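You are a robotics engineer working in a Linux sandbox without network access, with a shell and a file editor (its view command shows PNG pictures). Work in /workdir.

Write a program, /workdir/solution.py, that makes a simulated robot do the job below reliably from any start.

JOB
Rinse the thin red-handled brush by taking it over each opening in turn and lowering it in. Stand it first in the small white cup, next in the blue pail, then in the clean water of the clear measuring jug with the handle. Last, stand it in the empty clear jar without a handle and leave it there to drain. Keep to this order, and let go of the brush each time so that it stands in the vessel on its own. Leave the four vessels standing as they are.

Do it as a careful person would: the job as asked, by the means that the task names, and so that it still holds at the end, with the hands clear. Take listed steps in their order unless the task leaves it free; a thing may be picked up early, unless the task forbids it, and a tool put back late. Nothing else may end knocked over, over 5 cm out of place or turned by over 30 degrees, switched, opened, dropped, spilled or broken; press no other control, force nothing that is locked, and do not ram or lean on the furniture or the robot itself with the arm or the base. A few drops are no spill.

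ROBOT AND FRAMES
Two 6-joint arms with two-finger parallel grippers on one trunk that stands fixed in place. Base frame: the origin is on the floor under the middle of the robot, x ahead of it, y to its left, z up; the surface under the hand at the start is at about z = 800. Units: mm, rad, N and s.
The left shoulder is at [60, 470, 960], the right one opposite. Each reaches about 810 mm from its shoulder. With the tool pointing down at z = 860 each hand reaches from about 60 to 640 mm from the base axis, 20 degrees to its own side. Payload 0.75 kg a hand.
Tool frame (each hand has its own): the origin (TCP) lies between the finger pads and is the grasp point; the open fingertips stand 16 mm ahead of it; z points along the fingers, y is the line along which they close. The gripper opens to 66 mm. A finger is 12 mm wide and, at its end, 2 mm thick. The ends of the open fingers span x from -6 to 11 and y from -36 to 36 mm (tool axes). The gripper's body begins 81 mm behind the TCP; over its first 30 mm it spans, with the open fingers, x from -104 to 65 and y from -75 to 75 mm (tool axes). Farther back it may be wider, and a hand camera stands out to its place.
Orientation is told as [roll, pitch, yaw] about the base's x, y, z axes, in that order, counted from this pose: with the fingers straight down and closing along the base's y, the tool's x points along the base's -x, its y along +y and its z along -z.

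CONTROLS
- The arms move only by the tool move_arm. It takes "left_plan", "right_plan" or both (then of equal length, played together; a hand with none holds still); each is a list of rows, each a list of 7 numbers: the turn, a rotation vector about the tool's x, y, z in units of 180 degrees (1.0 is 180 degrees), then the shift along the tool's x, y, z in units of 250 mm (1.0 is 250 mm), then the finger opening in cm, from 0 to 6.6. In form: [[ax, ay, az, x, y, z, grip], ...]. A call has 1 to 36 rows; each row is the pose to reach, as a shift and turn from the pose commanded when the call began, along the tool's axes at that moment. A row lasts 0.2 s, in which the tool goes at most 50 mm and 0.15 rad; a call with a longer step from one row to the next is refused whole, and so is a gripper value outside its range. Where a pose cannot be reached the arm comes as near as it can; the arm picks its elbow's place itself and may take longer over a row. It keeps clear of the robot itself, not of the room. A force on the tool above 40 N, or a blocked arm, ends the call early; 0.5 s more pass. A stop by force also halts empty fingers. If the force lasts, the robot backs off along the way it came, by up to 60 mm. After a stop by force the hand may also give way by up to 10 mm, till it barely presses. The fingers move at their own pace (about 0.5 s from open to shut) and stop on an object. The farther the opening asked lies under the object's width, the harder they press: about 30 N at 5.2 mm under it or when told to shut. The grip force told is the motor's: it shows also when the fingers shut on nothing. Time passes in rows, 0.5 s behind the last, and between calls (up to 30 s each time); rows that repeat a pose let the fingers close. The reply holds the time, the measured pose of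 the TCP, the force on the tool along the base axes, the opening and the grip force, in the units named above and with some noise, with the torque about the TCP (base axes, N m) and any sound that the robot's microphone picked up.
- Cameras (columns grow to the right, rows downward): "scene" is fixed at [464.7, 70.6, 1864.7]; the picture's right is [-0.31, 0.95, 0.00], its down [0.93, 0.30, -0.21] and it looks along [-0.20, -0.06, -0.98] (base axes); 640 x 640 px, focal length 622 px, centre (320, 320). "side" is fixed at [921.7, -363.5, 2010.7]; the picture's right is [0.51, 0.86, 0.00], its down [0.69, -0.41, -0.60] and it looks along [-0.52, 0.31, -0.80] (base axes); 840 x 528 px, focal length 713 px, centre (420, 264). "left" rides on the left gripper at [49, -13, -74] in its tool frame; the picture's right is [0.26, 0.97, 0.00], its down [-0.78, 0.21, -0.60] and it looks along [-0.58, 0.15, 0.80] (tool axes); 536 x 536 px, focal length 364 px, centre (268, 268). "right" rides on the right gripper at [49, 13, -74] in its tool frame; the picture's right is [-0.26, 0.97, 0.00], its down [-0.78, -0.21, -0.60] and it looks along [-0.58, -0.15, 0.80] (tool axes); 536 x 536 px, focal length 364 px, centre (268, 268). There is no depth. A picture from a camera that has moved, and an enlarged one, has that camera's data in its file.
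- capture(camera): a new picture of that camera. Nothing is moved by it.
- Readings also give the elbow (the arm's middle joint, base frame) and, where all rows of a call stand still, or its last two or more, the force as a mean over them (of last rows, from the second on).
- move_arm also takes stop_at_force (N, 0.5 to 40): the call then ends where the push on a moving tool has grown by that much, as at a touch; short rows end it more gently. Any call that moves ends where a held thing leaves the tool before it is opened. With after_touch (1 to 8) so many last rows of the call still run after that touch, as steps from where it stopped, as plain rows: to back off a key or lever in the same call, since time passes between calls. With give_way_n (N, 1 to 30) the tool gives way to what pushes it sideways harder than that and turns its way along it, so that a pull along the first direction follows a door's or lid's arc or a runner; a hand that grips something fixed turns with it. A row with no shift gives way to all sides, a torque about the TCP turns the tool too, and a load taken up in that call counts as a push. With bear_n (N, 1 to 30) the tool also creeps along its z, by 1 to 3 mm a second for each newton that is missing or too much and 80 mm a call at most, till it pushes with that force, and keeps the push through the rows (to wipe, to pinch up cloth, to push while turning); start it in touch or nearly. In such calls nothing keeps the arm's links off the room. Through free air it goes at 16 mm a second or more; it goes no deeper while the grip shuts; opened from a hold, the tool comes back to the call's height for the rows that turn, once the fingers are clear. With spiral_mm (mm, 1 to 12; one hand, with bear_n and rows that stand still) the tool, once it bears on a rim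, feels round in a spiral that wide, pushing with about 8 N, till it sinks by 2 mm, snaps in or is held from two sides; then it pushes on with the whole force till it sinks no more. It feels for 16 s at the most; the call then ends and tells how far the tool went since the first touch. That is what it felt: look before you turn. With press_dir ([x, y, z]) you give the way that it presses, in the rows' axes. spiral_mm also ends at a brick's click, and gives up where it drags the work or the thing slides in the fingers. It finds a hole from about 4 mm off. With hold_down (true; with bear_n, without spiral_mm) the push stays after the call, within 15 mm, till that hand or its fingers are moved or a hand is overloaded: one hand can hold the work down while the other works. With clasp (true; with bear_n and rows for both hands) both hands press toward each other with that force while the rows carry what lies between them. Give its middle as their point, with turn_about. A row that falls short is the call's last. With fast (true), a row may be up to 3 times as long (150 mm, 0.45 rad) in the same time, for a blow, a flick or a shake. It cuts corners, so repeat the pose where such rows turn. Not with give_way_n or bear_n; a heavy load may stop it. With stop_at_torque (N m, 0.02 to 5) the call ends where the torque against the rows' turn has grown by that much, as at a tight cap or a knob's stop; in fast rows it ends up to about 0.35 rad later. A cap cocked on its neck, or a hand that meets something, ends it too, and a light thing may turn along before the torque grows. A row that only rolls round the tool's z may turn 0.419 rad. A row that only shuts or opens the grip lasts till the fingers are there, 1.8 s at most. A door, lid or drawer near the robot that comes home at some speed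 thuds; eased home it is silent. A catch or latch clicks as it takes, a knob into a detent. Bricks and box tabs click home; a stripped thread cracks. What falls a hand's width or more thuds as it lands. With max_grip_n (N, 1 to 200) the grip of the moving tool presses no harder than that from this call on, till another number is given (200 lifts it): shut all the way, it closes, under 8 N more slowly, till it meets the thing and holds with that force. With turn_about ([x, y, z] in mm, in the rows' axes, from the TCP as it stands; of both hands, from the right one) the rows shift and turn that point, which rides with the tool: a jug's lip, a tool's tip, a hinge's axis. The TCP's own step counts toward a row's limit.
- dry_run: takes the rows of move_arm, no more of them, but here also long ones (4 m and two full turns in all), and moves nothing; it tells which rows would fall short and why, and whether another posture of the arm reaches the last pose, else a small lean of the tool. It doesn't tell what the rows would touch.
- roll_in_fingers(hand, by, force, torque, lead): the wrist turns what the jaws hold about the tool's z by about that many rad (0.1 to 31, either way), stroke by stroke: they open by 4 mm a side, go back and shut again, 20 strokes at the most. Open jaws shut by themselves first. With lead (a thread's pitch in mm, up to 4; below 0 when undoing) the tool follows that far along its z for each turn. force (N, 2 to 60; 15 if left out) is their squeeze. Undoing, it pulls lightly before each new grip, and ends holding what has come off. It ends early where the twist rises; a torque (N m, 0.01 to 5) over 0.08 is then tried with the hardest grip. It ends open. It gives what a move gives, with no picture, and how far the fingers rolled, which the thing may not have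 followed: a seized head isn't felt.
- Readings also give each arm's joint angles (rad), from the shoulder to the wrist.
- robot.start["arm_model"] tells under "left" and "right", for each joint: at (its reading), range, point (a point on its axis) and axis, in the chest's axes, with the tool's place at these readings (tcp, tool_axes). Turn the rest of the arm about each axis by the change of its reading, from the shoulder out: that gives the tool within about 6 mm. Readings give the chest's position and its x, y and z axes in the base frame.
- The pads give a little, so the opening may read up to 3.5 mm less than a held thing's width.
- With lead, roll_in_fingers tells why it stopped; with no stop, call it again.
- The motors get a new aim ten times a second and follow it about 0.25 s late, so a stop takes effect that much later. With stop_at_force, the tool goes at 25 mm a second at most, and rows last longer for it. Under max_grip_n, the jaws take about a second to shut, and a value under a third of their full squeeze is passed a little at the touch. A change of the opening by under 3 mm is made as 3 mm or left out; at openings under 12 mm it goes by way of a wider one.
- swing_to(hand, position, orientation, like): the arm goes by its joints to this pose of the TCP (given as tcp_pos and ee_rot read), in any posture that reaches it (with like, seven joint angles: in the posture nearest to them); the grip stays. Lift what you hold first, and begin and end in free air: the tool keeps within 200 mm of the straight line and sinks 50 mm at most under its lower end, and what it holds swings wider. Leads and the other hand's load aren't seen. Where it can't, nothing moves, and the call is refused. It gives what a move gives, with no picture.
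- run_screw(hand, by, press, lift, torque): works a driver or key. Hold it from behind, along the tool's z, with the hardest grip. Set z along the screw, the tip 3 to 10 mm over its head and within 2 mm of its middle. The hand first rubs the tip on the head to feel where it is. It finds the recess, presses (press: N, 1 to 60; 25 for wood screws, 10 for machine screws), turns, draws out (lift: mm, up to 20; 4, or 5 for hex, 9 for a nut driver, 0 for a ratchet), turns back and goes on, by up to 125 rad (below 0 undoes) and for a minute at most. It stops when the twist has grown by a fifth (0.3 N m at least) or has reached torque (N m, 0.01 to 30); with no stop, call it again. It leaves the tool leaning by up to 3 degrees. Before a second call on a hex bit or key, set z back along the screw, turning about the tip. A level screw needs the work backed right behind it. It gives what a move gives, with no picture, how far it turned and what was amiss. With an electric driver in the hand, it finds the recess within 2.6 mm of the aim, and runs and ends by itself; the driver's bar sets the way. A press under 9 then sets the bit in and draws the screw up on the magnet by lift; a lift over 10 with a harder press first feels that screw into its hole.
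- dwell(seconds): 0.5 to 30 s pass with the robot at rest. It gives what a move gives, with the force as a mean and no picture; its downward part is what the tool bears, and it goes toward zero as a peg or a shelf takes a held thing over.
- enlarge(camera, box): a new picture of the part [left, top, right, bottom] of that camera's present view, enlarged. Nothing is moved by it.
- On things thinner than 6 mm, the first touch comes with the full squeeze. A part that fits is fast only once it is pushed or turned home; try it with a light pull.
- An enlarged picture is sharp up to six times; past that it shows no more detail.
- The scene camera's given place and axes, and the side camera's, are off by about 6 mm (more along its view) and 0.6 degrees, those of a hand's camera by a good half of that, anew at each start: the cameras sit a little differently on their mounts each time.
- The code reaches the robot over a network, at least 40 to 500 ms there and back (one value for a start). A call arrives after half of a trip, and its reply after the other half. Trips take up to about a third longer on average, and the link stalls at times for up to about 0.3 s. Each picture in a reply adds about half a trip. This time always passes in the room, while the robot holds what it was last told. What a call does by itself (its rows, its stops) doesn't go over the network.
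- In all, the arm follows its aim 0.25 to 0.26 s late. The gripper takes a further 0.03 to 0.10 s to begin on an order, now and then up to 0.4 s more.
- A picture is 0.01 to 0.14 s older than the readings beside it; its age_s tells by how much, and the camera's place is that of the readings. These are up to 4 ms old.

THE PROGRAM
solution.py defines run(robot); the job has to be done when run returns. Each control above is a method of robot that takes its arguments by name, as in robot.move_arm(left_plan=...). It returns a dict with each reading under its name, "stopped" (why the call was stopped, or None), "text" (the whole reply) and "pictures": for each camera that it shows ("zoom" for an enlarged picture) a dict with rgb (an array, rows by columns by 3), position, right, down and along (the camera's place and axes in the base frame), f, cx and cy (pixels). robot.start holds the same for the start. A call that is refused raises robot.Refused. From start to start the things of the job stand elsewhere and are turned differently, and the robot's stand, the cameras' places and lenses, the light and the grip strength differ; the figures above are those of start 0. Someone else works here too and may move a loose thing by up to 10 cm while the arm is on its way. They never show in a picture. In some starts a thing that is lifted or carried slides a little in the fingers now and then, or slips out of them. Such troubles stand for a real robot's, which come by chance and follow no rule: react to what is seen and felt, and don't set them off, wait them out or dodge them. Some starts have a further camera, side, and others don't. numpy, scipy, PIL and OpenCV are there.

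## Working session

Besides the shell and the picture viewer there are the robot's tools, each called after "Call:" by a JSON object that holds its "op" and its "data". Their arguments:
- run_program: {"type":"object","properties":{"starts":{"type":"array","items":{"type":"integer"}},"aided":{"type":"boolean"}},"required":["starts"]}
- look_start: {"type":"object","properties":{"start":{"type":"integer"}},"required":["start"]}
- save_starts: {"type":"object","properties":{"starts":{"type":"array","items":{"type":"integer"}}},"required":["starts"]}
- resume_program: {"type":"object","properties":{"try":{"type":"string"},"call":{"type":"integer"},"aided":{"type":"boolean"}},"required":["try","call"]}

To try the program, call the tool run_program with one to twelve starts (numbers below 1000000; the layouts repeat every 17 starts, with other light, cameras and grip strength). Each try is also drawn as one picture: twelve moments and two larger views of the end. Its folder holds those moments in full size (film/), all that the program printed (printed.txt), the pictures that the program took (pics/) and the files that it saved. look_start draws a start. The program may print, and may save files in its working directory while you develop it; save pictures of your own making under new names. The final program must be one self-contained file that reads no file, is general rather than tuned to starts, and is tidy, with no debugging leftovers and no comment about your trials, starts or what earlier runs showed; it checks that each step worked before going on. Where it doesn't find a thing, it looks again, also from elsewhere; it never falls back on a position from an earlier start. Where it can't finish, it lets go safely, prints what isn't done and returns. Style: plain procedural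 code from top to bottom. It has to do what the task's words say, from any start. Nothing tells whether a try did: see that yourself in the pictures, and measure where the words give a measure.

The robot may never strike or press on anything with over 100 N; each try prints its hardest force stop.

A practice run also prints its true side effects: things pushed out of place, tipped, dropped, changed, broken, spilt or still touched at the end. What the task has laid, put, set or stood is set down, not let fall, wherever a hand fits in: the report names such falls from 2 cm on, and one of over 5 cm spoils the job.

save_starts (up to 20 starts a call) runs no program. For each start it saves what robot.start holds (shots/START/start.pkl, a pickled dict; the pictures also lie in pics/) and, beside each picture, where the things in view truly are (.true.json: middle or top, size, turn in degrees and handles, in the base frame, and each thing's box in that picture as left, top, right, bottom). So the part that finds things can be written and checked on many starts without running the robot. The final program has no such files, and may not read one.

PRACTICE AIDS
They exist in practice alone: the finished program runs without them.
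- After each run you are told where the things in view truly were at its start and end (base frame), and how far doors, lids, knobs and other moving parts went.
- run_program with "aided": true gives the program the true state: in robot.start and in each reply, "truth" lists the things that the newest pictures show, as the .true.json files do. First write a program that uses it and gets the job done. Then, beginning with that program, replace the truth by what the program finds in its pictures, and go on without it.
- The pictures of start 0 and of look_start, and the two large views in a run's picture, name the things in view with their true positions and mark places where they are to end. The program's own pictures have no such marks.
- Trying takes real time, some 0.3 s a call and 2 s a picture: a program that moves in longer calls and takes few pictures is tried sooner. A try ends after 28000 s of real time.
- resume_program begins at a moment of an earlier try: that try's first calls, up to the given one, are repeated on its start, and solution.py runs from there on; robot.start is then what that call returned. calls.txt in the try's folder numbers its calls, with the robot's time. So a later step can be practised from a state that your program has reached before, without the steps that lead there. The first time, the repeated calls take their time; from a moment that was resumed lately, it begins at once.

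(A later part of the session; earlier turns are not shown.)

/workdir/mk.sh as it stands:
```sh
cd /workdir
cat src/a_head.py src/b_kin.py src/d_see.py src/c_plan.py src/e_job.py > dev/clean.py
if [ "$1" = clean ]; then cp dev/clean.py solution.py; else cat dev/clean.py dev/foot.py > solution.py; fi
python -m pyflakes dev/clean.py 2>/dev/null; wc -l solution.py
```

```bash
cd /workdir; cat src/d_see.py
```

```text
# ---------------------------------------------------------------- pictures
# Pixels and directions in a picture are complex numbers: column + 1j * row.

def edge_keys(pixel, normal, fold):
    direction = normal ** fold * (6 if fold == 2 else 40)
    return np.c_[pixel.real, pixel.imag, direction.real, direction.imag]


def find_edges(image, floor, blur, fold):
    """Edge points of an image, and a blurred map of their directions. With fold 1, the bright side matters."""
    rows, columns = image.shape[:2]
    gy, gx = np.gradient(cv2.GaussianBlur(image, (0, 0), 1.1).reshape(rows, columns, -1), axis=(0, 1))
    tensor = ((gx + 1j * gy) ** 2).mean(2)
    strength, angle = np.abs(tensor) ** 0.5, np.angle(tensor) / 2
    nx, ny = np.cos(angle), np.sin(angle)
    x, y = np.meshgrid(np.arange(columns, dtype=np.float32), np.arange(rows, dtype=np.float32))
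    ahead, behind = (cv2.remap(strength, x + k * nx, y + k * ny, cv2.INTER_LINEAR) for k in (1, -1))
    noise = np.percentile(strength, 35) + floor
    keep = (strength > ahead) & (strength >= behind) & (strength > 2.5 * noise)
    keep &= (x > 2) & (y > 2) & (x < columns - 3) & (y < rows - 3)
    normal = (nx + 1j * ny)[keep]
    pixel = (x + 1j * y)[keep] + 0.5 + 0.5j + normal * (ahead - behind)[keep] / (2 * strength - ahead - behind)[keep] / 2
    normal *= np.where((gx[..., 0] * nx + gy[..., 0] * ny)[keep] > 0, -1, 1)
    weight = 1 / (1 + (4 * noise / strength[keep]) ** 2)
    field = np.zeros((rows, columns, 2), np.complex64)
    field[keep] = normal[:, None] ** [-2, -4] * weight[:, None] * 1.25 * blur
    return dict(pixel=pixel, normal=normal, weight=weight, fold=fold, tree=cKDTree(edge_keys(pixel, normal, fold)),
                field=cv2.GaussianBlur(field.view(np.float32), (0, 0), blur).view(np.complex64))


def make_view(picture, C, R, distance):
    """A picture taken from C with axes R, prepared for finding things at about the given distance."""
    rgb = picture["rgb"].astype(np.float32)
    r, g, b = np.moveaxis(rgb, 2, 0)
    redness = np.clip((np.minimum(r - g, r - 2 * g + b) / (r + g + b + 30) - 0.06) / 0.2, 0, 1)
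    blur = 2.0 * picture["f"] / distance
    return dict(C=C, R=R, f=picture["f"], centre=picture["cx"] + 1j * picture["cy"], redness=redness,
                any=find_edges(np.log(rgb + 25), 3e-4, np.clip(blur, 1.2, 4), 2),
                red=find_edges(redness, 0.015, np.clip(blur, 1.5, 8), 1), fix=np.zeros(6))


def corrected(view, fix):
    """The view with its camera shifted and turned by six numbers."""
    return dict(view, C=view["C"] + fix[:3] - view["fix"][:3], fix=fix.copy(),
                R=from_rotvec(fix[3:]) @ from_rotvec(-view["fix"][3:]) @ view["R"])


def camera_pose(picture):
    axes = np.array([picture["right"], picture["down"], picture["along"]]).T
    return np.array(picture["position"], float), Rotation.from_matrix(axes).as_matrix()


def project(view, P, T):
    """Pixels, depths and normals in the picture of edge points P with tangents T."""
    d, t = (P - view["C"]) @ view["R"], T @ view["R"]
    depth = np.maximum(d[..., 2], 1e-3)
    u = (d[..., 0] + 1j * d[..., 1]) / depth
    normal = t[..., 1] - 1j * t[..., 0] + 1j * u * t[..., 2]
    return u * view["f"] + view["centre"], depth, normal / (np.abs(normal) + 1e-9)


def sight_lines(view, pixel):
    u = (pixel - view["centre"]) / view["f"]
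    return np.c_[u.real, u.imag, np.ones(len(u))] @ view["R"].T


def in_picture(view, pixel, margin=0):
    rows, columns = view["redness"].shape
    return (np.abs(pixel.real - columns / 2) < columns / 2 + margin) & (np.abs(pixel.imag - rows / 2) < rows / 2 + margin)


def edge_score(view, kind, P, T):
    """For each model edge point, from about 0 to 1, how well the picture shows such an edge there."""
    pixel, _, normal = project(view, P, T)
    inside = in_picture(view, pixel)
    pixel, z = pixel * inside, normal * normal
    field = view[kind]["field"][pixel.imag.astype(int), pixel.real.astype(int)]
    return np.clip(((field[..., 0] + field[..., 1] * z) * z).real, -0.3, 1) * inside


def match_edges(edges, pixel, normal, tolerance):
    """Distance to the nearest like edge along each normal, and how far to trust that match."""
    if not len(edges["pixel"]):
        return np.zeros((2, len(pixel)))
    nearest = edges["tree"].query(edge_keys(pixel, normal, edges["fold"]))[1]
    gap = (edges["pixel"][nearest] - pixel) * normal.conj()
    alike = np.abs(np.angle((edges["normal"][nearest] * normal.conj()) ** edges["fold"])) < 0.65
    trust = alike * (np.abs(gap) < 2.5 * tolerance + 2) * edges["weight"][nearest]
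    return np.array([gap.real, trust / (1 + (gap.real / tolerance) ** 2) ** 2])


# ---------------------------------------------------------------- outlines

def vessel_rings(name, spacing):
    """Points and tangents along the rim, foot and water line of a vessel that stands at the origin."""
    v = VESSELS[name]
    rings = [(v["height"], v["inner"]), (v["height"], v["outer"]), (0, v["foot"])] + [v["water"]] * bool(v["water"])
    z, r, a = np.array([(z, r, a) for z, r in rings for a in z + r + np.arange(0, 2 * np.pi, spacing / r)]).T
    return np.c_[r * np.cos(a), r * np.sin(a), TABLE + z], np.c_[-np.sin(a), np.cos(a), 0 * a]


def vessel_outline(name, xy, C):
    v = VESSELS[name]
    P, T = vessel_rings(name, 5)
    flare, offset = (v["inner"] + 2 - v["foot"]) / v["height"], C[:2] - xy
    cosine = (v["foot"] + flare * (C[2] - TABLE)) / np.linalg.norm(offset)
    for side in (-1, 1) if cosine < 0.9 else ():
        a = np.arctan2(offset[1], offset[0]) + side * np.arccos(cosine)
        out, z = np.array([np.cos(a), np.sin(a), 0]), np.arange(8, v["height"] - 12, 7.0)[:, None]
        P = np.vstack([P, (v["foot"] + flare * z) * out + (TABLE + z) * UP])
        T = np.vstack([T, np.tile(UP + flare * out, (len(z), 1))])
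    return P + np.r_[xy, 0], T


def brush_outline(C, butt, axis, count=24):
    """Points, tangents and stations along both flanks and across both ends of the red handle, as seen from C."""
    s = np.r_[np.tile(np.linspace(5, HANDLE_LENGTH - 5, count), 2), [0] * (count // 6), [HANDLE_LENGTH] * (count // 6)]
    sign = np.repeat([1, -1, 1, -1], [count, count, count // 6, count // 6])[:, None]
    flank = ((s > 0) & (s < HANDLE_LENGTH))[:, None]
    axis = axis[..., None, :]
    middle = butt[..., None, :] + s[:, None] * axis
    across = unit(np.cross(axis, middle - C))
    facing = np.cross(axis, across) * np.where(sign < 0, 1, -np.sign((axis * (middle - C)).sum(-1, keepdims=True)))
    P = middle + brush_radius(s)[:, None] * np.where(flank, sign * across, facing)
    return P, sign * np.where(flank, axis, across), s


def hidden(places, P, C):
    """Which points lie behind the wall, or under the water, of a vessel that cannot be seen through."""
    result = np.zeros(len(P), bool)
    for name, xy in places.items():
        v = VESSELS[name]
        if v["clear"]:
            continue
        z = P[:, 2:] + (TABLE + v["height"] - P[:, 2:]) * np.linspace(0, 1, 10)
        along = np.clip((z - P[:, 2:]) / (C[2] - P[:, 2:]), 0, 1)[..., None]
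        radius = np.linalg.norm(P[:, None, :2] + along * (C[:2] - P[:, None, :2]) - xy, axis=2)
        inside = radius < np.interp(z - TABLE, [0, v["height"]], [v["foot"] - 1.5, v["inner"] + 1])
        sunk = P[:, 2] < TABLE + v["water"][0] - 1
        result |= (P[:, 2] < TABLE + v["height"] - 1) & inside.any(1) & (sunk | ~inside.all(1))
    return result


def outlines(C, places, brush):
    """Visible edge points and tangents of all things, and each point's share in the four vessels, butt and bristles."""
    parts = []
    for name, xy in places.items():
        P, T = vessel_outline(name, xy, C)
        parts.append((P, T, np.tile(np.eye(6)[ORDER.index(name)], (len(P), 1))))
    if brush is not None:
        P, T, s = brush_outline(C, *brush)
        parts.append((P, T, np.c_[np.zeros((len(s), 4)), 1 - s / BRUSH_LENGTH, s / BRUSH_LENGTH]))
    P, T, share = (np.vstack(part) for part in zip(*parts))
    visible = ~hidden(places, P, C)
    return P[visible], T[visible], share[visible]


# ---------------------------------------------------------------- fitting

def adjust(views, places, play, brush=None):
    """Moves cameras, vessels and brush, each within its doubt, until the outlines lie on the edges in the pictures.

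    Returns the views, the places, the brush, how many points of each thing each view bears out, and the strain."""
    first = 6 * len(views)
    heights = [5, 5]
    if brush is not None and is_lying(brush):
        heights = [0.6, 0.6]
    elif brush is not None and vessel_holding(places, brush):
        heights = [4, 3]
    doubts = [view["doubt"] for view in views] + [[play, play, 0.01]] * 4 + [[5, 5, z] for z in heights]
    prior = np.diag(np.concatenate(doubts) ** -2.0)
    if brush is not None:
        prior[-6:, -6:] += 100 * np.outer(np.r_[brush[1], -brush[1]], np.r_[brush[1], -brush[1]])
    x = np.concatenate([view["fix"] for view in views] + [np.zeros(18)])
    models = [outlines(view["C"], places, brush) for view in views]
    support = np.zeros((len(views), 5))
    for loose, spare in ((7, 10), (6, 7), (5, 5), (4, 3), (3, 1.5), (2, 0.7), (2, 0.3), (1.5, 0.2), (1.5, 0.2)):
        H, g = prior.copy(), -prior @ x
        for i, (P, T, share) in enumerate(models):
            view = corrected(views[i], x[6 * i:6 * i + 6])
            P = P + share @ x[first:].reshape(6, 3)
            pixel, depth, normal = project(view, P, T)
            seen, red, scale = in_picture(view, pixel), share[:, 4] > 0, depth / view["f"]
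            tolerance = loose * np.hypot(0.6 * scale, 0.3) + spare * red
            match = np.zeros((2, len(P)))
            for kind, k in (("any", seen & ~red), ("red", seen & red)):
                match[:, k] = match_edges(view[kind], pixel[k], normal[k], tolerance[k] / scale[k])
            skew = ((pixel - view["centre"]) * normal.conj()).real / view["f"]
            plane = np.c_[normal.real, normal.imag, -skew * seen] @ view["R"].T
            J = np.zeros((len(P), len(x)))
            J[:, 6 * i:6 * i + 6] = -np.c_[plane, np.cross(P - view["C"], plane)]
            J[:, first:] = (share[:, :, None] * plane[:, None]).reshape(-1, 18)
            weighted = J.T * match[1] / (2 * tolerance ** 2)
            H += weighted @ J
            g += weighted @ (match[0] * scale)
            support[i] = match[1] @ np.c_[share[:, :4], red]
        x += np.linalg.solve(H, g)
    moves = x[first:].reshape(6, 3)
    if brush is not None:
        brush = brush[0] + moves[4], unit(BRUSH_LENGTH * brush[1] + moves[5] - moves[4])
    return ([corrected(view, x[6 * i:6 * i + 6]) for i, view in enumerate(views)],
            {name: xy + moves[ORDER.index(name), :2] for name, xy in places.items()}, brush, support, x @ prior @ x)


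def grid(*axes):
    return np.stack(np.meshgrid(*axes, indexing="ij"), -1).reshape(-1, len(axes))


def in_batches(function, items):
    return np.concatenate([function(items[i:i + 1000]) for i in range(0, len(items), 1000)])


def register(view, places):
    """Finds how a hand's camera is really turned, from where the vessels show in its picture."""
    P, T, _ = outlines(view["C"], places, None)
    near = np.flatnonzero(in_picture(view, project(view, P, T)[0], 30))
    near = near[::len(near) // 150 + 1]
    span = 2.5 * view["doubt"][3]
    pans, rolls = np.arange(-span, span, 0.008), np.linspace(-0.7 * span, 0.7 * span, 7)
    turns = grid(pans, pans, rolls) @ view["R"].T
    score = in_batches(lambda w: edge_score(dict(view, R=from_rotvec(w) @ view["R"]), "any", P[near], T[near]).sum(1), turns)
    peaks = np.flatnonzero(score == maximum_filter(score.reshape(len(pans), len(pans), -1), 3).ravel())
    starts = [np.zeros(3)] + list(turns[peaks[np.argsort(-score[peaks])[:4]]])
    fits = [adjust([corrected(view, np.r_[0, 0, 0, w])], places, 1.0) for w in starts]
    return max(fits, key=lambda fit: fit[3].sum() - 1.5 * fit[4])[0][0]


def calibrate_mount(start, hand, picture):
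    """Finds where the camera really sits on the hand, from the tips of the open fingers in two of its pictures."""
    arm, pictures = make_arm(start, hand), (start["pictures"][hand], picture)
    C, R = camera_pose(pictures[0])
    C, R = arm["R"].T @ (C - arm["p"]), arm["R"].T @ R
    t = np.linspace(0.12, 0.88, 12)[:, None]
    corners = FINGER_CORNERS + [0, arm["width"] / 2, 0]
    lines = [(corners[i] * [1, side, 1], corners[j] * [1, side, 1]) for side in (-1, 1) for i, j in ((0, 1), (0, 2), (1, 3))]
    P, T = np.vstack([a + t * (b - a) for a, b in lines]), np.vstack([0 * t + b - a for a, b in lines])
    for span, distance in ((9.0, 200), (1.6, 500)):
        offsets = grid(*[np.linspace(-span, span, 17)] * 3)
        score = sum(edge_score(make_view(shot, C + offsets[:, None], R, distance), "any", P, T).mean(1) for shot in pictures)
        weight = np.exp((score - score.max()) * 40 - (offsets ** 2).sum(1) / 50)
        C = C + weight @ offsets / weight.sum()
    return C, R


def vessel_scores(views, name, spots):
    P, T = vessel_rings(name, VESSELS[name]["outer"] / 4.5)
    return sum(in_batches(lambda xy: edge_score(view, "any", P + np.c_[xy, 0 * xy[:, 0]][:, None], T).mean(1), spots)
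               for view in views)


def find_vessels(views, places):
    """Searches the table for vessels not yet found, and round the others in case they have been moved."""
    finds, places = [], dict(places)
    for name in ORDER:
        spots, need = grid(*(np.arange(low, high, 2.5) for low, high in WORK_AREA)), 0
        if name in places:
            spots = spots[np.linalg.norm(spots - places[name], axis=1) < 115]
            need = 1.25 * vessel_scores(views, name, places[name][None])[0] + 0.1
        if need < 0.75 * len(views):
            score = vessel_scores(views, name, spots)
            finds += [(score[k], name, spots[k]) for k in np.flatnonzero(score > max(need, 0.26 + 0.1 * len(views)))]
    settled = {name: xy for name, xy in places.items() if name not in [find[1] for find in finds]}
    for _, name, xy in sorted(finds, key=lambda find: -find[0]):
        if name not in settled and all(np.linalg.norm(xy - settled[other]) > VESSELS[name]["foot"] + VESSELS[other]["foot"]
                                       for other in settled):
            settled[name] = xy
    return {**places, **settled}


def leaning_brush(places, name, azimuth, toe, gap=0.0):
    """Butt and axis of a brush with its bristles past a vessel's middle by toe, and a gap between shaft and rim."""
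    v = VESSELS[name]
    rise, run = TABLE + v["height"] - FLOOR, toe + v["inner"] - gap
    slant = np.hypot(run, rise)
    axis = attitude(azimuth, np.arctan2(run, rise) - np.arcsin(brush_radius(BRUSH_LENGTH - slant) / slant), 0)[..., 2]
    tip = np.r_[places[name], FLOOR] - np.stack([toe * np.cos(azimuth), toe * np.sin(azimuth), 0 * azimuth], -1)
    return tip - BRUSH_LENGTH * axis, axis


def loose_poses(view, places):
    """Butts and axes of the lying brushes, and of the propped ones, that would show as a thin red streak in the picture."""
    count, labels, stats, _ = cv2.connectedComponentsWithStats((view["redness"] > 0.5).astype(np.uint8))
    heights = np.arange(LYING, TABLE + 200, 4)
    poses = [np.zeros((0, 6))]
    for k in np.flatnonzero(stats[1:, 4] > 25) + 1:
        pixels = np.argwhere(labels == k)[:, ::-1] + 0.5
        _, spread, directions = np.linalg.svd(pixels - pixels.mean(0), full_matrices=False)
        if spread[0] < 4 * spread[1]:
            continue
        t = (pixels - pixels.mean(0)) @ directions[0]
        rays = sight_lines(view, (pixels.mean(0) + np.outer([t.min() - 0.5, t.max() + 0.5], directions[0])) @ [1, 1j])
        ends = view["C"] + rays[:, None] * ((heights - view["C"][2]) / rays[:, 2:])[..., None]
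        for a, b in (ends, ends[::-1]):
            i, j = np.nonzero(np.abs(np.linalg.norm(a[:, None] - b, axis=2) - HANDLE_LENGTH) < 2.5)
            flat = unit(b[0] - a[0])
            poses += [np.c_[a[i], unit(b[j] - a[i])], np.r_[a[0], flat], np.r_[b[0] - HANDLE_LENGTH * flat, flat]]
    poses = np.vstack(poses)
    middle = poses[:, :3] + 100 * poses[:, 3:]
    able = ((middle[:, :2] > WORK_AREA[:, 0]) & (middle[:, :2] < WORK_AREA[:, 1])).all(1)
    B = brush_points(poses[:, :3], poses[:, 3:])
    flat = np.ptp(B[..., 2], axis=1) < 0.1
    propped = (B[:, -1, 2] > TABLE - 3) & (B[..., 2].max(1) > TABLE + 30) & (gap_to_vessels(places, B).min(1) < 10)
    return poses[able & flat & (poses[:, 2] < LYING + 1)], poses[able & propped]


def brush_guesses(world, views):
    """The likeliest pose of the brush for each way it may be: in the hand, in a vessel, lying or propped."""
    families = [np.split(np.vstack(part), 2, axis=1) for part in zip(*(loose_poses(view, world["places"]) for view in views))]
    for name in world["places"]:
        azimuth, toe = grid(np.radians(np.arange(0, 360, 2.0)), VESSELS[name]["corner"] * np.linspace(0.2, 1, 5)).T
        families.append(leaning_brush(world["places"], name, azimuth, toe))
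    for arm in world["arms"].values():
        if arm["held"] is not None:
            pivot, slide = grid(np.arange(-0.8, 0.8, 0.025), np.arange(-21, 46, 3.0)).T
            pads = np.array([FINGER_X, 0, 10])
            axes = turn(1, pivot) @ arm["held"][1]
            butts = pads + turn(1, pivot) @ (arm["held"][0] - pads) + slide[:, None] * axes
            p, R = true_pose(arm)
            families = [(p + butts @ R.T, axes @ R.T)]
    guesses = []
    for butts, axes in families:
        if len(butts):
            score = sum(edge_score(view, "red", *brush_outline(view["C"], butts, axes, 12)[:2]).mean(1) for view in views)
            guesses.append((score.max(), butts[score.argmax()], axes[score.argmax()]))
    best = max([score for score, _, _ in guesses], default=0)
    guesses = [(butt, axis) for score, butt, axis in guesses if score > max(0.2, 0.6 * best)]
    return guesses + [(butt + HANDLE_LENGTH * axis, -axis) for butt, axis in guesses if is_lying((butt, axis))]


def is_lying(brush):
    return max(brush[0][2], tip_of(brush)[2]) < LYING + 8


def vessel_holding(places, brush):
    """The vessel in which the brush stands with its bristles on the floor, or None."""
    tip = tip_of(brush)
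    for name, xy in places.items():
        if tip[2] < FLOOR + 12 and brush[1][2] < -0.4 and np.linalg.norm(tip[:2] - xy) < VESSELS[name]["foot"] + 3:
            return name
    return None


def take_view(robot, camera, C, R, doubt, focus):
    """A view from a camera believed to be at C, enlarged round the points in focus where that shows more."""
    lens = robot.start["pictures"][camera]
    size = np.array(lens["rgb"].shape[1::-1])
    d = (np.array(focus or [[430, 0, TABLE + 60]]) - C) @ R
    distance = np.linalg.norm(d.mean(0))
    pixels = d[:, :2] / np.maximum(d[:, 2:], 1) * lens["f"] + [lens["cx"], lens["cy"]]
    half = np.ptp(pixels, axis=0).max() / 2 + 150 * lens["f"] / distance
    if focus and half < 0.43 * size.min():
        middle = np.clip((pixels.min(0) + pixels.max(0)) / 2, half, size - half)
        picture = robot.enlarge(camera=camera, box=[int(v) for v in (*middle - half, *middle + half)])["pictures"]["zoom"]
    else:
        picture = robot.capture(camera=camera)["pictures"][camera]
    return dict(make_view(picture, C, R, distance), doubt=np.repeat(doubt, 3))


def look(robot, world, focus=None):
    """Brings vessels, brush and hands up to date from all three cameras. Returns whether all is much as expected."""
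    first = not world["places"]
    reply = robot.dwell(seconds=0.5)
    views = [take_view(robot, "scene", *world["scene"], (7.0, 0.01) if first else (0.7, 0.0007), focus)]
    expected = world["brush"]
    for arm in world["arms"].values():
        note_readings(arm, reply)
        p, R = true_pose(arm)
        change = 2 if arm["seen_at"] is None else min(1, np.abs(arm["q"] - arm["seen_at"]).max() / 0.8)
        doubt = (0.8 + 3.5 * change, 0.003 + 0.028 * change)
        views.append(take_view(robot, arm["name"], p + R @ arm["mount"][0], R @ arm["mount"][1], doubt, focus))
        if arm["held"] is not None:
            expected = held_brush(arm)
    before = world["places"]
    steady = [view is views[0] or view["doubt"][3] < 0.006 for view in views]
    world["places"] = places = find_vessels([view for view, still in zip(views, steady) if still], before)
    if not places:
        return False
    views = [view if still else register(view, places) for view, still in zip(views, steady)]
    play = 10.0 if first else 2.0
    fits = [adjust(views, places, play, guess) for guess in [expected] * (expected is not None) + brush_guesses(world, views)]
    fits = [fit for fit in fits if fit[3][:, 4].sum() > BRUSH_SUPPORT] or [adjust(views, places, play)]
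    views, places, brush, support, _ = max(fits, key=lambda fit: fit[3][:, 4].sum() + 3 * (fit is fits[0]))
    world.update(places=places, brush=brush, scene=(views[0]["C"], views[0]["R"]))
    for arm, view in zip(world["arms"].values(), views[1:]):
        R = view["R"] @ arm["mount"][1].T
        p = view["C"] - R @ arm["mount"][0]
        arm.update(shift=p - arm["p"], twist=R @ arm["R"].T, seen_at=arm["q"])
        if arm["held"] is not None and brush is not None:
            arm["held"] = (brush[0] - p) @ R, brush[1] @ R
    world["support"] = dict(zip(ORDER, support.sum(0)))
    if brush is None or expected is None or len(before) < len(places):
        return False
    shifts = [brush[0] - expected[0], tip_of(brush) - tip_of(expected)] + [places[name] - before[name] for name in places]
    return max(map(np.linalg.norm, shifts)) < 15
```

```bash
cd /workdir; cat src/c_plan.py src/e_job.py; cat dev/foot.py; cat dev/lib.py
```

```text
# ---------------------------------------------------------------- planning

def pinch_hold(station, angle, depth):
    """Butt and axis, in tool axes, of a brush pinched at a station along it, at an angle to the fingers."""
    axis = np.array([np.sin(np.radians(angle)), 0, np.cos(np.radians(angle))])
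    return np.array([FINGER_X, 0, depth]) - station * axis, axis


def tool_for(hold, tip, axis, roll):
    """Tool pose that gives the held brush this tip and axis; roll turns the hand round the brush."""
    x = unit(np.cross([0, 1, 0], hold[1]))
    R = attitude(*lean_of(axis), roll) @ np.array([x, np.cross(hold[1], x), hold[1]])
    return tip - rotate(R, tip_of(hold)), R


def above(world, name):
    return np.r_[world["places"][name], TABLE + VESSELS[name]["height"] + HOVER]


def lifted_tip(world, brush, source):
    """Where the bristles go when the brush is taken up: over the vessel's middle, or up from the table."""
    return above(world, source) if source else tip_of(brush) + 110 * UP - 30 * brush[1]


def posture_cost(world, arm, hold, brush, roll, raised):
    """Cost of each way to stand by the brush, hold it and have it raised: high where space or joint range is short."""
    p, R = tool_for(hold, tip_of(brush), brush[1], roll)
    q = inverse(arm, np.stack([p, p - STANDOFF * R[..., 2], p + raised - tip_of(brush)]), R)
    room = joint_room(q).min(0)
    able = (room > 0.04) & (np.ptp(q, axis=0).max(-1) < 1.2)
    q, room, R = q[:, able], room[able], R[able]
    P, radii, fingers = arm_balls(arm, q, AJAR)
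    gap = gap_to_vessels(world["places"], P) - radii
    gap = np.where(fingers, 3 * gap, np.minimum(gap, gap_to_furniture(P) - radii)).min((0, 2))
    cost = np.full(able.shape, np.inf)
    cost[able] = (np.where(gap > 3, np.maximum(0, 30 - gap) / 9, np.inf) ** 2 + (np.maximum(0, 0.3 - room) / 0.12) ** 2
                  + (np.maximum(0, 0.95 - q[..., 2].min(0)) / 0.3) ** 2 + (np.maximum(0, 0.6 - q[..., 4].min(0)) / 0.25) ** 2
                  + 0.3 * q[0, :, 3] ** 2 + 2 * (1 + R[:, 2, 2]) ** 2 + 2 * R[:, 2, 1] ** 2)
    return cost


def stance(world, name, azimuth, gap):
    """The brush as it is let go: bristles near the corner of the floor, shaft a gap short of the rim."""
    return leaning_brush(world["places"], name, azimuth, VESSELS[name]["corner"] - 5, gap)


def placing_costs(world, arm, hold, name):
    """Cost of each of the stances in which the held brush may be stood in a vessel."""
    azimuth, gap, roll = STANCES.T
    brush = stance(world, name, azimuth, gap)
    resting = leaning_brush(world["places"], name, azimuth, VESSELS[name]["corner"])
    sinking = BRUSH_LENGTH / 2 * (resting[1][:, 2] - brush[1][:, 2])
    others = {other: xy for other, xy in world["places"].items() if other != name}
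    crowding = np.maximum(0, 45 - gap_to_vessels(others, brush_points(*brush, 6)).min(-1))
    return posture_cost(world, arm, hold, brush, roll, above(world, name)) + (sinking / 8) ** 2 + (crowding / 10) ** 2


def pick_options(world, brush, source, target, onward, lying=False):
    """For each hand and hold, the cost, by pose of the brush and roll, of taking it to the target and on from there."""
    options = []
    brush = brush[0][..., None, :], brush[1][..., None, :]
    for arm in world["arms"].values():
        for station, angle in grid(*(LYING_PINCHES if lying else STANDING_PINCHES)):
            hold = pinch_hold(station, angle, 14 if lying else 9)
            cost = posture_cost(world, arm, hold, brush, ROLLS, lifted_tip(world, brush, source))
            if lying:
                cost += ((station - 100) / 42) ** 2 + np.where(np.abs(np.sin(ROLLS)) < 0.01, 0, np.inf)
            else:
                cost += ((station - 55) / 26) ** 2
            if np.isfinite(cost).any():
                options.append((cost + (placing_costs(world, arm, hold, target) + onward).min(), arm, hold))
    return [option for option in options if np.isfinite(option[0]).any()]


def onward_costs(world, name):
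    """Cost, for each of the stances in a vessel, of taking the brush on from there through the vessels that remain."""
    if name == ORDER[-1]:
        return 0
    following = ORDER[ORDER.index(name) + 1]
    brush = leaning_brush(world["places"], name, ROLLS, VESSELS[name]["corner"])
    cost = np.full(len(ROLLS), 60.0)
    for option in pick_options(world, brush, name, following, onward_costs(world, following)):
        cost = np.minimum(cost, option[0].min(1))
    cost = np.minimum(cost - cost.min(), 20)
    return np.interp(STANCES[:, 0], ROLLS, 0.7 * cost + 0.15 * (np.roll(cost, 1) + np.roll(cost, -1)))


def plan_pick(world, target, onward):
    """The best hand, hold and roll for taking the brush to the target, or None."""
    brush = world["brush"]
    options = pick_options(world, brush, vessel_holding(world["places"], brush), target, onward, is_lying(brush))
    if not options:
        return None
    cost, arm, hold = min(options, key=lambda option: option[0].min())
    return arm, hold, ROLLS[cost.argmin()]


def plan_stance(world, arm, name, onward):
    """Azimuth, gap and roll of the best stance for the brush as it is held, or None."""
    azimuth, gap, roll = STANCES.T
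    q = inverse(arm, *tool_for(arm["held"], above(world, name), stance(world, name, azimuth, gap)[1], roll))
    cost = placing_costs(world, arm, arm["held"], name) + onward + 0.4 * np.abs(q - arm["q"]).sum(1)
    return STANCES[cost.argmin()] if np.isfinite(cost.min()) else None


# ---------------------------------------------------------------- the job

def park(robot, world, arm, y=500.0, x=400.0):
    """Puts an empty hand aside, with its camera looking along the row of vessels."""
    set_fingers(robot, arm, WIDE)
    side = -SIDE[arm["name"]]
    goal = inverse(arm, np.array([x, side * y, TABLE + 360]), attitude(side * np.pi / 2, 0.55, 0))
    if np.abs(goal - arm["q"]).max() > 0.15:
        travel(robot, world, arm, goal)


def survey(robot, world):
    """Finds the vessels and the brush with the hands out of the way, from other spots too if need be."""
    for y, x in ((500, 400), (500, 400), (380, 300), (330, 520), (600, 450)):
        for arm in world["arms"].values():
            park(robot, world, arm, y, x)
            if arm["mount"] is None:
                picture = robot.capture(camera=arm["name"])["pictures"][arm["name"]]
                arm["mount"] = calibrate_mount(robot.start, arm["name"], picture)
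        look(robot, world)
        if world["brush"] is not None and len(world["places"]) == len(ORDER):
            return True
    return False


def points_of(world, name):
    """The points that a close look has to take in: the ends of the brush and the named vessel."""
    held = [held_brush(arm) for arm in world["arms"].values() if arm["held"] is not None]
    brush = held[0] if held else world["brush"]
    return [brush[0], tip_of(brush)] + ([np.r_[world["places"][name], TABLE + 50]] if name else [])


def is_holding(arm):
    return 2.5 < arm["width"] < 13


def pick(robot, world, arm, hold, roll):
    """Takes the brush up. Returns whether it is in the fingers."""
    source, lying = vessel_holding(world["places"], world["brush"]), is_lying(world["brush"])
    set_fingers(robot, arm, AJAR)
    p, R = tool_for(hold, tip_of(world["brush"]), world["brush"][1], roll)
    if not travel(robot, world, arm, inverse(arm, p - STANDOFF * R[:, 2], R)):
        return False
    if not look(robot, world, points_of(world, source)):
        return False
    p, R = tool_for(hold, tip_of(world["brush"]), world["brush"][1], roll)
    there = settle_at(robot, arm, p - 18 * R[:, 2], R) and look(robot, world, points_of(world, source))
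    if there:
        p, R = tool_for(hold, tip_of(world["brush"]), world["brush"][1], roll)
        there = settle_at(robot, arm, p + 4 * UP * lying, R)
    if there and lying:
        there = slide_to(robot, arm, p - 2 * UP, R, free=False)
    if there and not set_fingers(robot, arm, 0):
        slide_to(robot, arm, true_pose(arm)[0] + UP, R, free=False)
    if there and is_holding(arm):
        arm["held"] = hold
        if slide_to(robot, arm, p + 20 * UP, R):
            slide_to(robot, arm, p + lifted_tip(world, world["brush"], source) - tip_of(world["brush"]), R, 16.0)
        return True
    set_fingers(robot, arm, AJAR)
    back_off(robot, arm)
    return False


def bring_over(robot, world, arm, name, onward):
    """Carries the brush over the vessel's opening until the cameras agree. Returns the stance to take, or None."""
    for _ in range(5):
        choice = plan_stance(world, arm, name, onward)
        if choice is None or not is_holding(arm):
            return None
        azimuth, gap, roll = choice
        pose = tool_for(arm["held"], above(world, name), stance(world, name, azimuth, gap)[1], roll)
        arrived = travel(robot, world, arm, inverse(arm, *pose))
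        if is_holding(arm) and look(robot, world, points_of(world, name)) and arrived:
            return choice
    return None


def lower(robot, world, arm, name, azimuth, gap, roll):
    """Lowers the brush from over the opening until its bristles are on the floor. Returns whether they are."""
    for height in (VESSELS[name]["height"] + HOVER, 25, 0, 0, 0):
        brush = stance(world, name, azimuth, gap)
        way = above(world, name) - tip_of(brush)
        p, R = tool_for(arm["held"], tip_of(brush) + way * min(1, height / way[2]), brush[1], roll)
        if not slide_to(robot, arm, p, R, free=height > 0) or not is_holding(arm):
            return False
        if height <= 25:
            if not look(robot, world, points_of(world, name)) or not is_holding(arm):
                return False
            if vessel_holding(world["places"], world["brush"]) == name and tip_of(world["brush"])[2] < FLOOR + 5:
                return True
    return False


def stand(robot, world, arm, name, onward):
    """Stands the held brush in a vessel and lets go. Returns whether it is then seen standing there on its own."""
    for _ in range(3):
        choice = bring_over(robot, world, arm, name, onward)
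        if choice is None:
            break
        if lower(robot, world, arm, name, *choice):
            let_go(robot, arm)
            robot.dwell(seconds=2)
            look(robot, world, points_of(world, name))
            return world["brush"] is not None and vessel_holding(world["places"], world["brush"]) == name
        if is_holding(arm):
            p, R = true_pose(arm)
            slide_to(robot, arm, p + UP * max(0, above(world, name)[2] - tip_of(held_brush(arm))[2]), R)
    if is_holding(arm):
        lay_down(robot, world, arm)
    let_go(robot, arm)
    return False


def let_go(robot, arm):
    arm["held"] = None
    set_fingers(robot, arm, AJAR)
    back_off(robot, arm)


def lay_down(robot, world, arm):
    pass


def transfer(robot, world, target):
    """Takes the brush from where it is and stands it in the target. Returns None if no hand can do that."""
    onward = onward_costs(world, target)
    plan = plan_pick(world, target, onward)
    if plan is None:
        return None
    arm = plan[0]
    nearest = max(SIDE[arm["name"]] * y for y in (world["places"][target][1], world["brush"][0][1]))
    park(robot, world, world["arms"][OTHER[arm["name"]]], np.clip(nearest + 480, 300, 550))
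    return look(robot, world) and pick(robot, world, *plan) and stand(robot, world, arm, target, onward)


def run(robot):
    world = dict(places={}, brush=None, scene=camera_pose(robot.start["pictures"]["scene"]),
                 arms={hand: make_arm(robot.start, hand) for hand in HANDS})
    done, worked = 0, False
    for _ in range(14):
        if done == len(ORDER) or not (worked or survey(robot, world)):
            break
        worked = transfer(robot, world, ORDER[done])
        if worked is None:
            break
        done += worked
    for arm in world["arms"].values():
        park(robot, world, arm)
    if done < len(ORDER):
        print("Not done: the brush has not been stood in the", ", ".join(ORDER[done:]))
    else:
        print("Done: the brush stands in the jar.")


# ======== dev footer
import pickle, time, traceback
np.set_printoptions(precision=1, suppress=True, linewidth=220)
_NM={'mixing cup':'cup','water pail':'pail','measuring jug':'jug','clear water jar':'jar'}
_S=dict(truth={}, clock=0, n=0, calls=0, pics=[], reply=None, fits=[])
_out=open('log.txt','w')
def _p(*a):
    print('%3d %5.1f'%(_S['calls'],_S['clock']),*a,file=_out,flush=True)
def _truexy():
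    o={}
    for t in _S['truth'].values():
        if t['name'] in _NM:
            c=np.array(t['centre'][:2]); a=np.radians(t['yaw'])
            if _NM[t['name']]=='jug':
                d=np.array(t['handles'][0][:2])-c; c=c-15*d/np.linalg.norm(d)
            if _NM[t['name']]=='pail': c=c+2*np.array([np.sin(a),-np.cos(a)])
            o[_NM[t['name']]]=c
    return o
def _truebrush():
    t=_S['truth'].get('red round brush')
    if t:
        a=np.radians(t['yaw']); c=np.array(t['centre']); h=t['foot_top_z'][1]-t['foot_top_z'][0]
        tl=np.arcsin(np.clip((h-1)/210,0,1)) if h>22 else 0.
        ax=np.array([np.cos(a)*np.cos(tl),np.sin(a)*np.cos(tl),-np.sin(tl)])
        return c-105*ax, ax
class _Spy:
    def __init__(s,r): s.r=r; s.start=r.start; s.Refused=r.Refused
    def __getattr__(s,k):
        def f(**kw):
            rep=getattr(s.r,k)(**kw); _S['calls']+=1
            _S['clock']=rep.get('clock',_S['clock'])
            for t in rep.get('truth') or []: _S['truth'][t['name']]=t
            if rep.get('stopped'): _p('STOPPED',k,rep['stopped'],'|',rep['text'][:300].replace('\n',' '))
            if k in('capture','enlarge'): _S['pics']+=list(rep['pictures'].values())
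            else: _S['reply']=rep
            return rep
        return f
_look,_adjust=look,adjust
def adjust(views,*a):
    r=_adjust(views,*a)
    if len(views)>1: _S['fits'].append(r)
    return r
def look(robot,world,focus=None):
    _S.update(pics=[],fits=[],truth={}); t0=time.process_time(); import copy; w0=copy.deepcopy(world)
    ok=_look(robot,world,focus); _S['n']+=1
    pickle.dump(dict(world=w0,focus=focus,reply={k:v for k,v in _S['reply'].items() if k!='pictures'},truth=_S['truth'],pics=[dict(p,rgb=cv2.imencode('.png',p['rgb'])[1]) for p in _S['pics']]),open('look%02d.pkl'%_S['n'],'wb'))
    fit=[f for f in _S['fits'] if f[1] is world['places']]
    if not fit: _p('LOOK',_S['n'],'nothing'); return ok
    views,places,brush,sup,strain=fit[0]
    msg='LOOK %d %s t%.1f sup %s brush %s others %s strain %d'%(_S['n'],ok,time.process_time()-t0,sup[:,:4].round().astype(int).tolist(),sup[:,4].round().astype(int).tolist(),[int(f[3][:,4].sum()) for f in _S['fits'] if f is not fit[0]],strain)
    for n in places:
        if n in w0['places'] and np.linalg.norm(places[n]-w0['places'][n])>2.5: msg+=' MOVED %s %s'%(n,places[n]-w0['places'][n])
    for (h,a),v in zip(world['arms'].items(),views[1:]):
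        if np.abs(a['q']-w0['arms'][h]['seen_at']).max()>.01 if w0['arms'][h]['seen_at'] is not None else 1: msg+='\n            %s fix %s'%(h,v['fix']*[1,1,1,57,57,57])
        if a['held'] is not None: msg+=' held %s %.0f tipshift %s w %.1f'%(a['held'][0],np.degrees(np.arctan2(a['held'][1][0],a['held'][1][2])),tip_of(a['held'])-tip_of(w0['arms'][h]['held']),a['width'])
    tb,tx=_truebrush(),_truexy()
    if brush is not None:
        msg+='\n            tip %s lean %.0f in %s'%(tip_of(brush),np.degrees(lean_of(brush[1])[1]),vessel_holding(places,brush))
        if tb is not None and tx:
            n=min(tx,key=lambda n:np.linalg.norm(tx[n]-tip_of(tb)[:2])); g=np.r_[places.get(n,tx[n])-tx[n],0]
            msg+=' ERR butt %s tip %s gauge %s truetip %s'%(brush[0]-tb[0]-g,tip_of(brush)-tip_of(tb)-g,g[:2],tip_of(tb)-np.r_[tx[n],800])
    _p(msg)
    tiles=[]
    for pic,v in zip(_S['pics'],views):
        im=np.ascontiguousarray(pic['rgb']).copy(); P,T,sh=outlines(v['C'],places,brush)
        for p,s in zip(project(v,P,T)[0],sh):
            if abs(p)<2000: cv2.circle(im,(int((p.real-.5)*16),int((p.imag-.5)*16)),14,(0,255,0) if s[4]>0 else (255,255,0),-1,cv2.LINE_AA,4)
        tiles.append(cv2.resize(im,(536,536),interpolation=cv2.INTER_AREA))
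    cv2.imwrite('look%02d.jpg'%_S['n'],np.hstack(tiles)[...,::-1])
    return ok
def _wrap(name,show):
    f=globals()[name]
    def g(*a,**k):
        t0=time.process_time(); r=f(*a,**k); m=show(r,*a,**k)
        if m: _p(name,m,'t%.1f'%(time.process_time()-t0) if time.process_time()-t0>1 else '')
        return r
    globals()[name]=g
_wrap('slide_to',lambda r,rb,arm,p,R,*a,**k:'%s err %s %.1f deg F %s'%(r,true_pose(arm)[0]-p,np.degrees(np.linalg.norm(to_rotvec(true_pose(arm)[1].T@R))),np.array(_S['reply'][arm['name']+'_ft_force']).round()))
_wrap('travel',lambda r,rb,w,arm,q:'%s %s q %s err %s margin %.0f'%(arm['name'],r,q,arm['p']-forward(arm,q)[0],_S['margin']))
_wrap('route_margin',lambda r,*a:_S.update(margin=r))
_wrap('set_fingers',lambda r,rb,arm,o:'%s %s %.1f F %s'%(arm['name'],r,arm['width'],np.array(_S['reply'][arm['name']+'_ft_force']).round()) if o==0 else '')
_wrap('plan_pick',lambda r,w,t,o:'%s: %s'%(t,r and '%s station %.0f angle %.0f roll %.0f'%(r[0]['name'],(np.array([3,0,9])-r[1][0])@r[1][1],np.degrees(np.arcsin(r[1][1][0])),np.degrees(r[2]))))
_wrap('plan_stance',lambda r,w,arm,n,o:'%s: %s'%(n,r if r is None else r*[57.3,1,57.3]))
_wrap('transfer',lambda r,rb,w,t:'=========== %s %s'%(t,r))
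_run=run
def run(robot):
    try: _run(_Spy(robot))
    except Exception: _p(traceback.format_exc()); raise
import pickle, time, sys, glob
for f in ('a_head','b_kin','d_see','c_plan','e_job'): exec(compile(open(f'/workdir/src/{f}.py').read(), f, 'exec'))
np.set_printoptions(precision=2,suppress=True,linewidth=220)
NM={'mixing cup':'cup','water pail':'pail','measuring jug':'jug','clear water jar':'jar'}
def truexy(truth):
    o={}
    for t in truth:
        if t['name'] in NM:
            c=np.array(t['centre'][:2]); a=np.radians(t['yaw'])
            if NM[t['name']]=='jug':
                d=np.array(t['handles'][0][:2])-c; c=c-15*d/np.linalg.norm(d)
            if NM[t['name']]=='pail': c=c+2*np.array([np.sin(a),-np.cos(a)])
            o[NM[t['name']]]=c
    return o
def truebrush(truth):
    for t in truth:
        if t['name']=='red round brush':
            a=np.radians(t['yaw']); c=np.array(t['centre']); h=t['foot_top_z'][1]-t['foot_top_z'][0]
            tl=np.arcsin(np.clip((h-1)/210,0,1)) if h>22 else 0.
            ax=np.array([np.cos(a)*np.cos(tl),np.sin(a)*np.cos(tl),-np.sin(tl)])
            return c-105*ax, ax
def draw(rgb,view,places,brush):
    im=np.ascontiguousarray(rgb).copy(); P,T,sh=outlines(view['C'],places,brush)
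    for p,s in zip(project(view,P,T)[0],sh):
        if abs(p)<2000: cv2.circle(im,(int((p.real-.5)*16),int((p.imag-.5)*16)),14,(0,255,0) if s[4]>0 else (255,255,0),-1,cv2.LINE_AA,4)
    return im
import json
def shotworld(i):
    s=pickle.load(open(f'shots/{i}/start.pkl','rb')); tr={}
    for f in glob.glob(f'shots/{i}/pics/*.true.json'):
        j=json.load(open(f)); j=j if isinstance(j,list) else j.get('things',j)
        for t in j: tr[t['name']]=t
    tr=list(tr.values())
    return dict(places=truexy(tr),brush=truebrush(tr),arms={h:make_arm(s,h) for h in HANDS})
```

```bash
cd /workdir; sh mk.sh
```

```text
1048 solution.py
```

Call:
{"op": "run_program", "data": {"starts": [0], "aided": true}}

```text
start 0: the program ran to its end; ended at 335 s after 203 calls; force stops 0; side effects: none; picture: runs/008_start0/film.png
truly, at the start (base frame, mm): red round brush middle [350.0, -220.0, 805.0], turned 90.0 degrees; mixing cup middle [434.0, -233.0, 836.0], turned 59.0 degrees; water pail middle [468.0, -50.0, 856.0], turned 90.0 degrees; measuring jug middle [480.0, 165.0, 872.0], turned 90.0 degrees; clear water jar middle [310.0, 169.0, 885.0], turned 101.0 degrees; pail's wire loop middle [372.0, -55.0, 898.0], turned to -0.0 degrees (shut 0.0, open 85.0)
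truly, at the end (base frame, mm): red round brush middle [304.0, 174.0, 900.0], turned -47.0 degrees; mixing cup middle [433.0, -233.0, 836.0], turned 60.0 degrees; water pail middle [468.0, -50.0, 856.0], turned 90.0 degrees; measuring jug middle [480.0, 165.0, 872.0], turned 90.0 degrees; clear water jar middle [311.0, 168.0, 885.0], turned 101.0 degrees; hair dryer middle [641.0, -720.0, 835.0], turned 0.0 degrees; hair dryer cord middle [435.0, -775.0, 807.0]
truly, parts that move: pail's wire loop turns from 0 (shut) to 85 (open) degrees: -0 at the start, -0 to -0 on the way, -0 at the end
Done: the brush stands in the jar.
```

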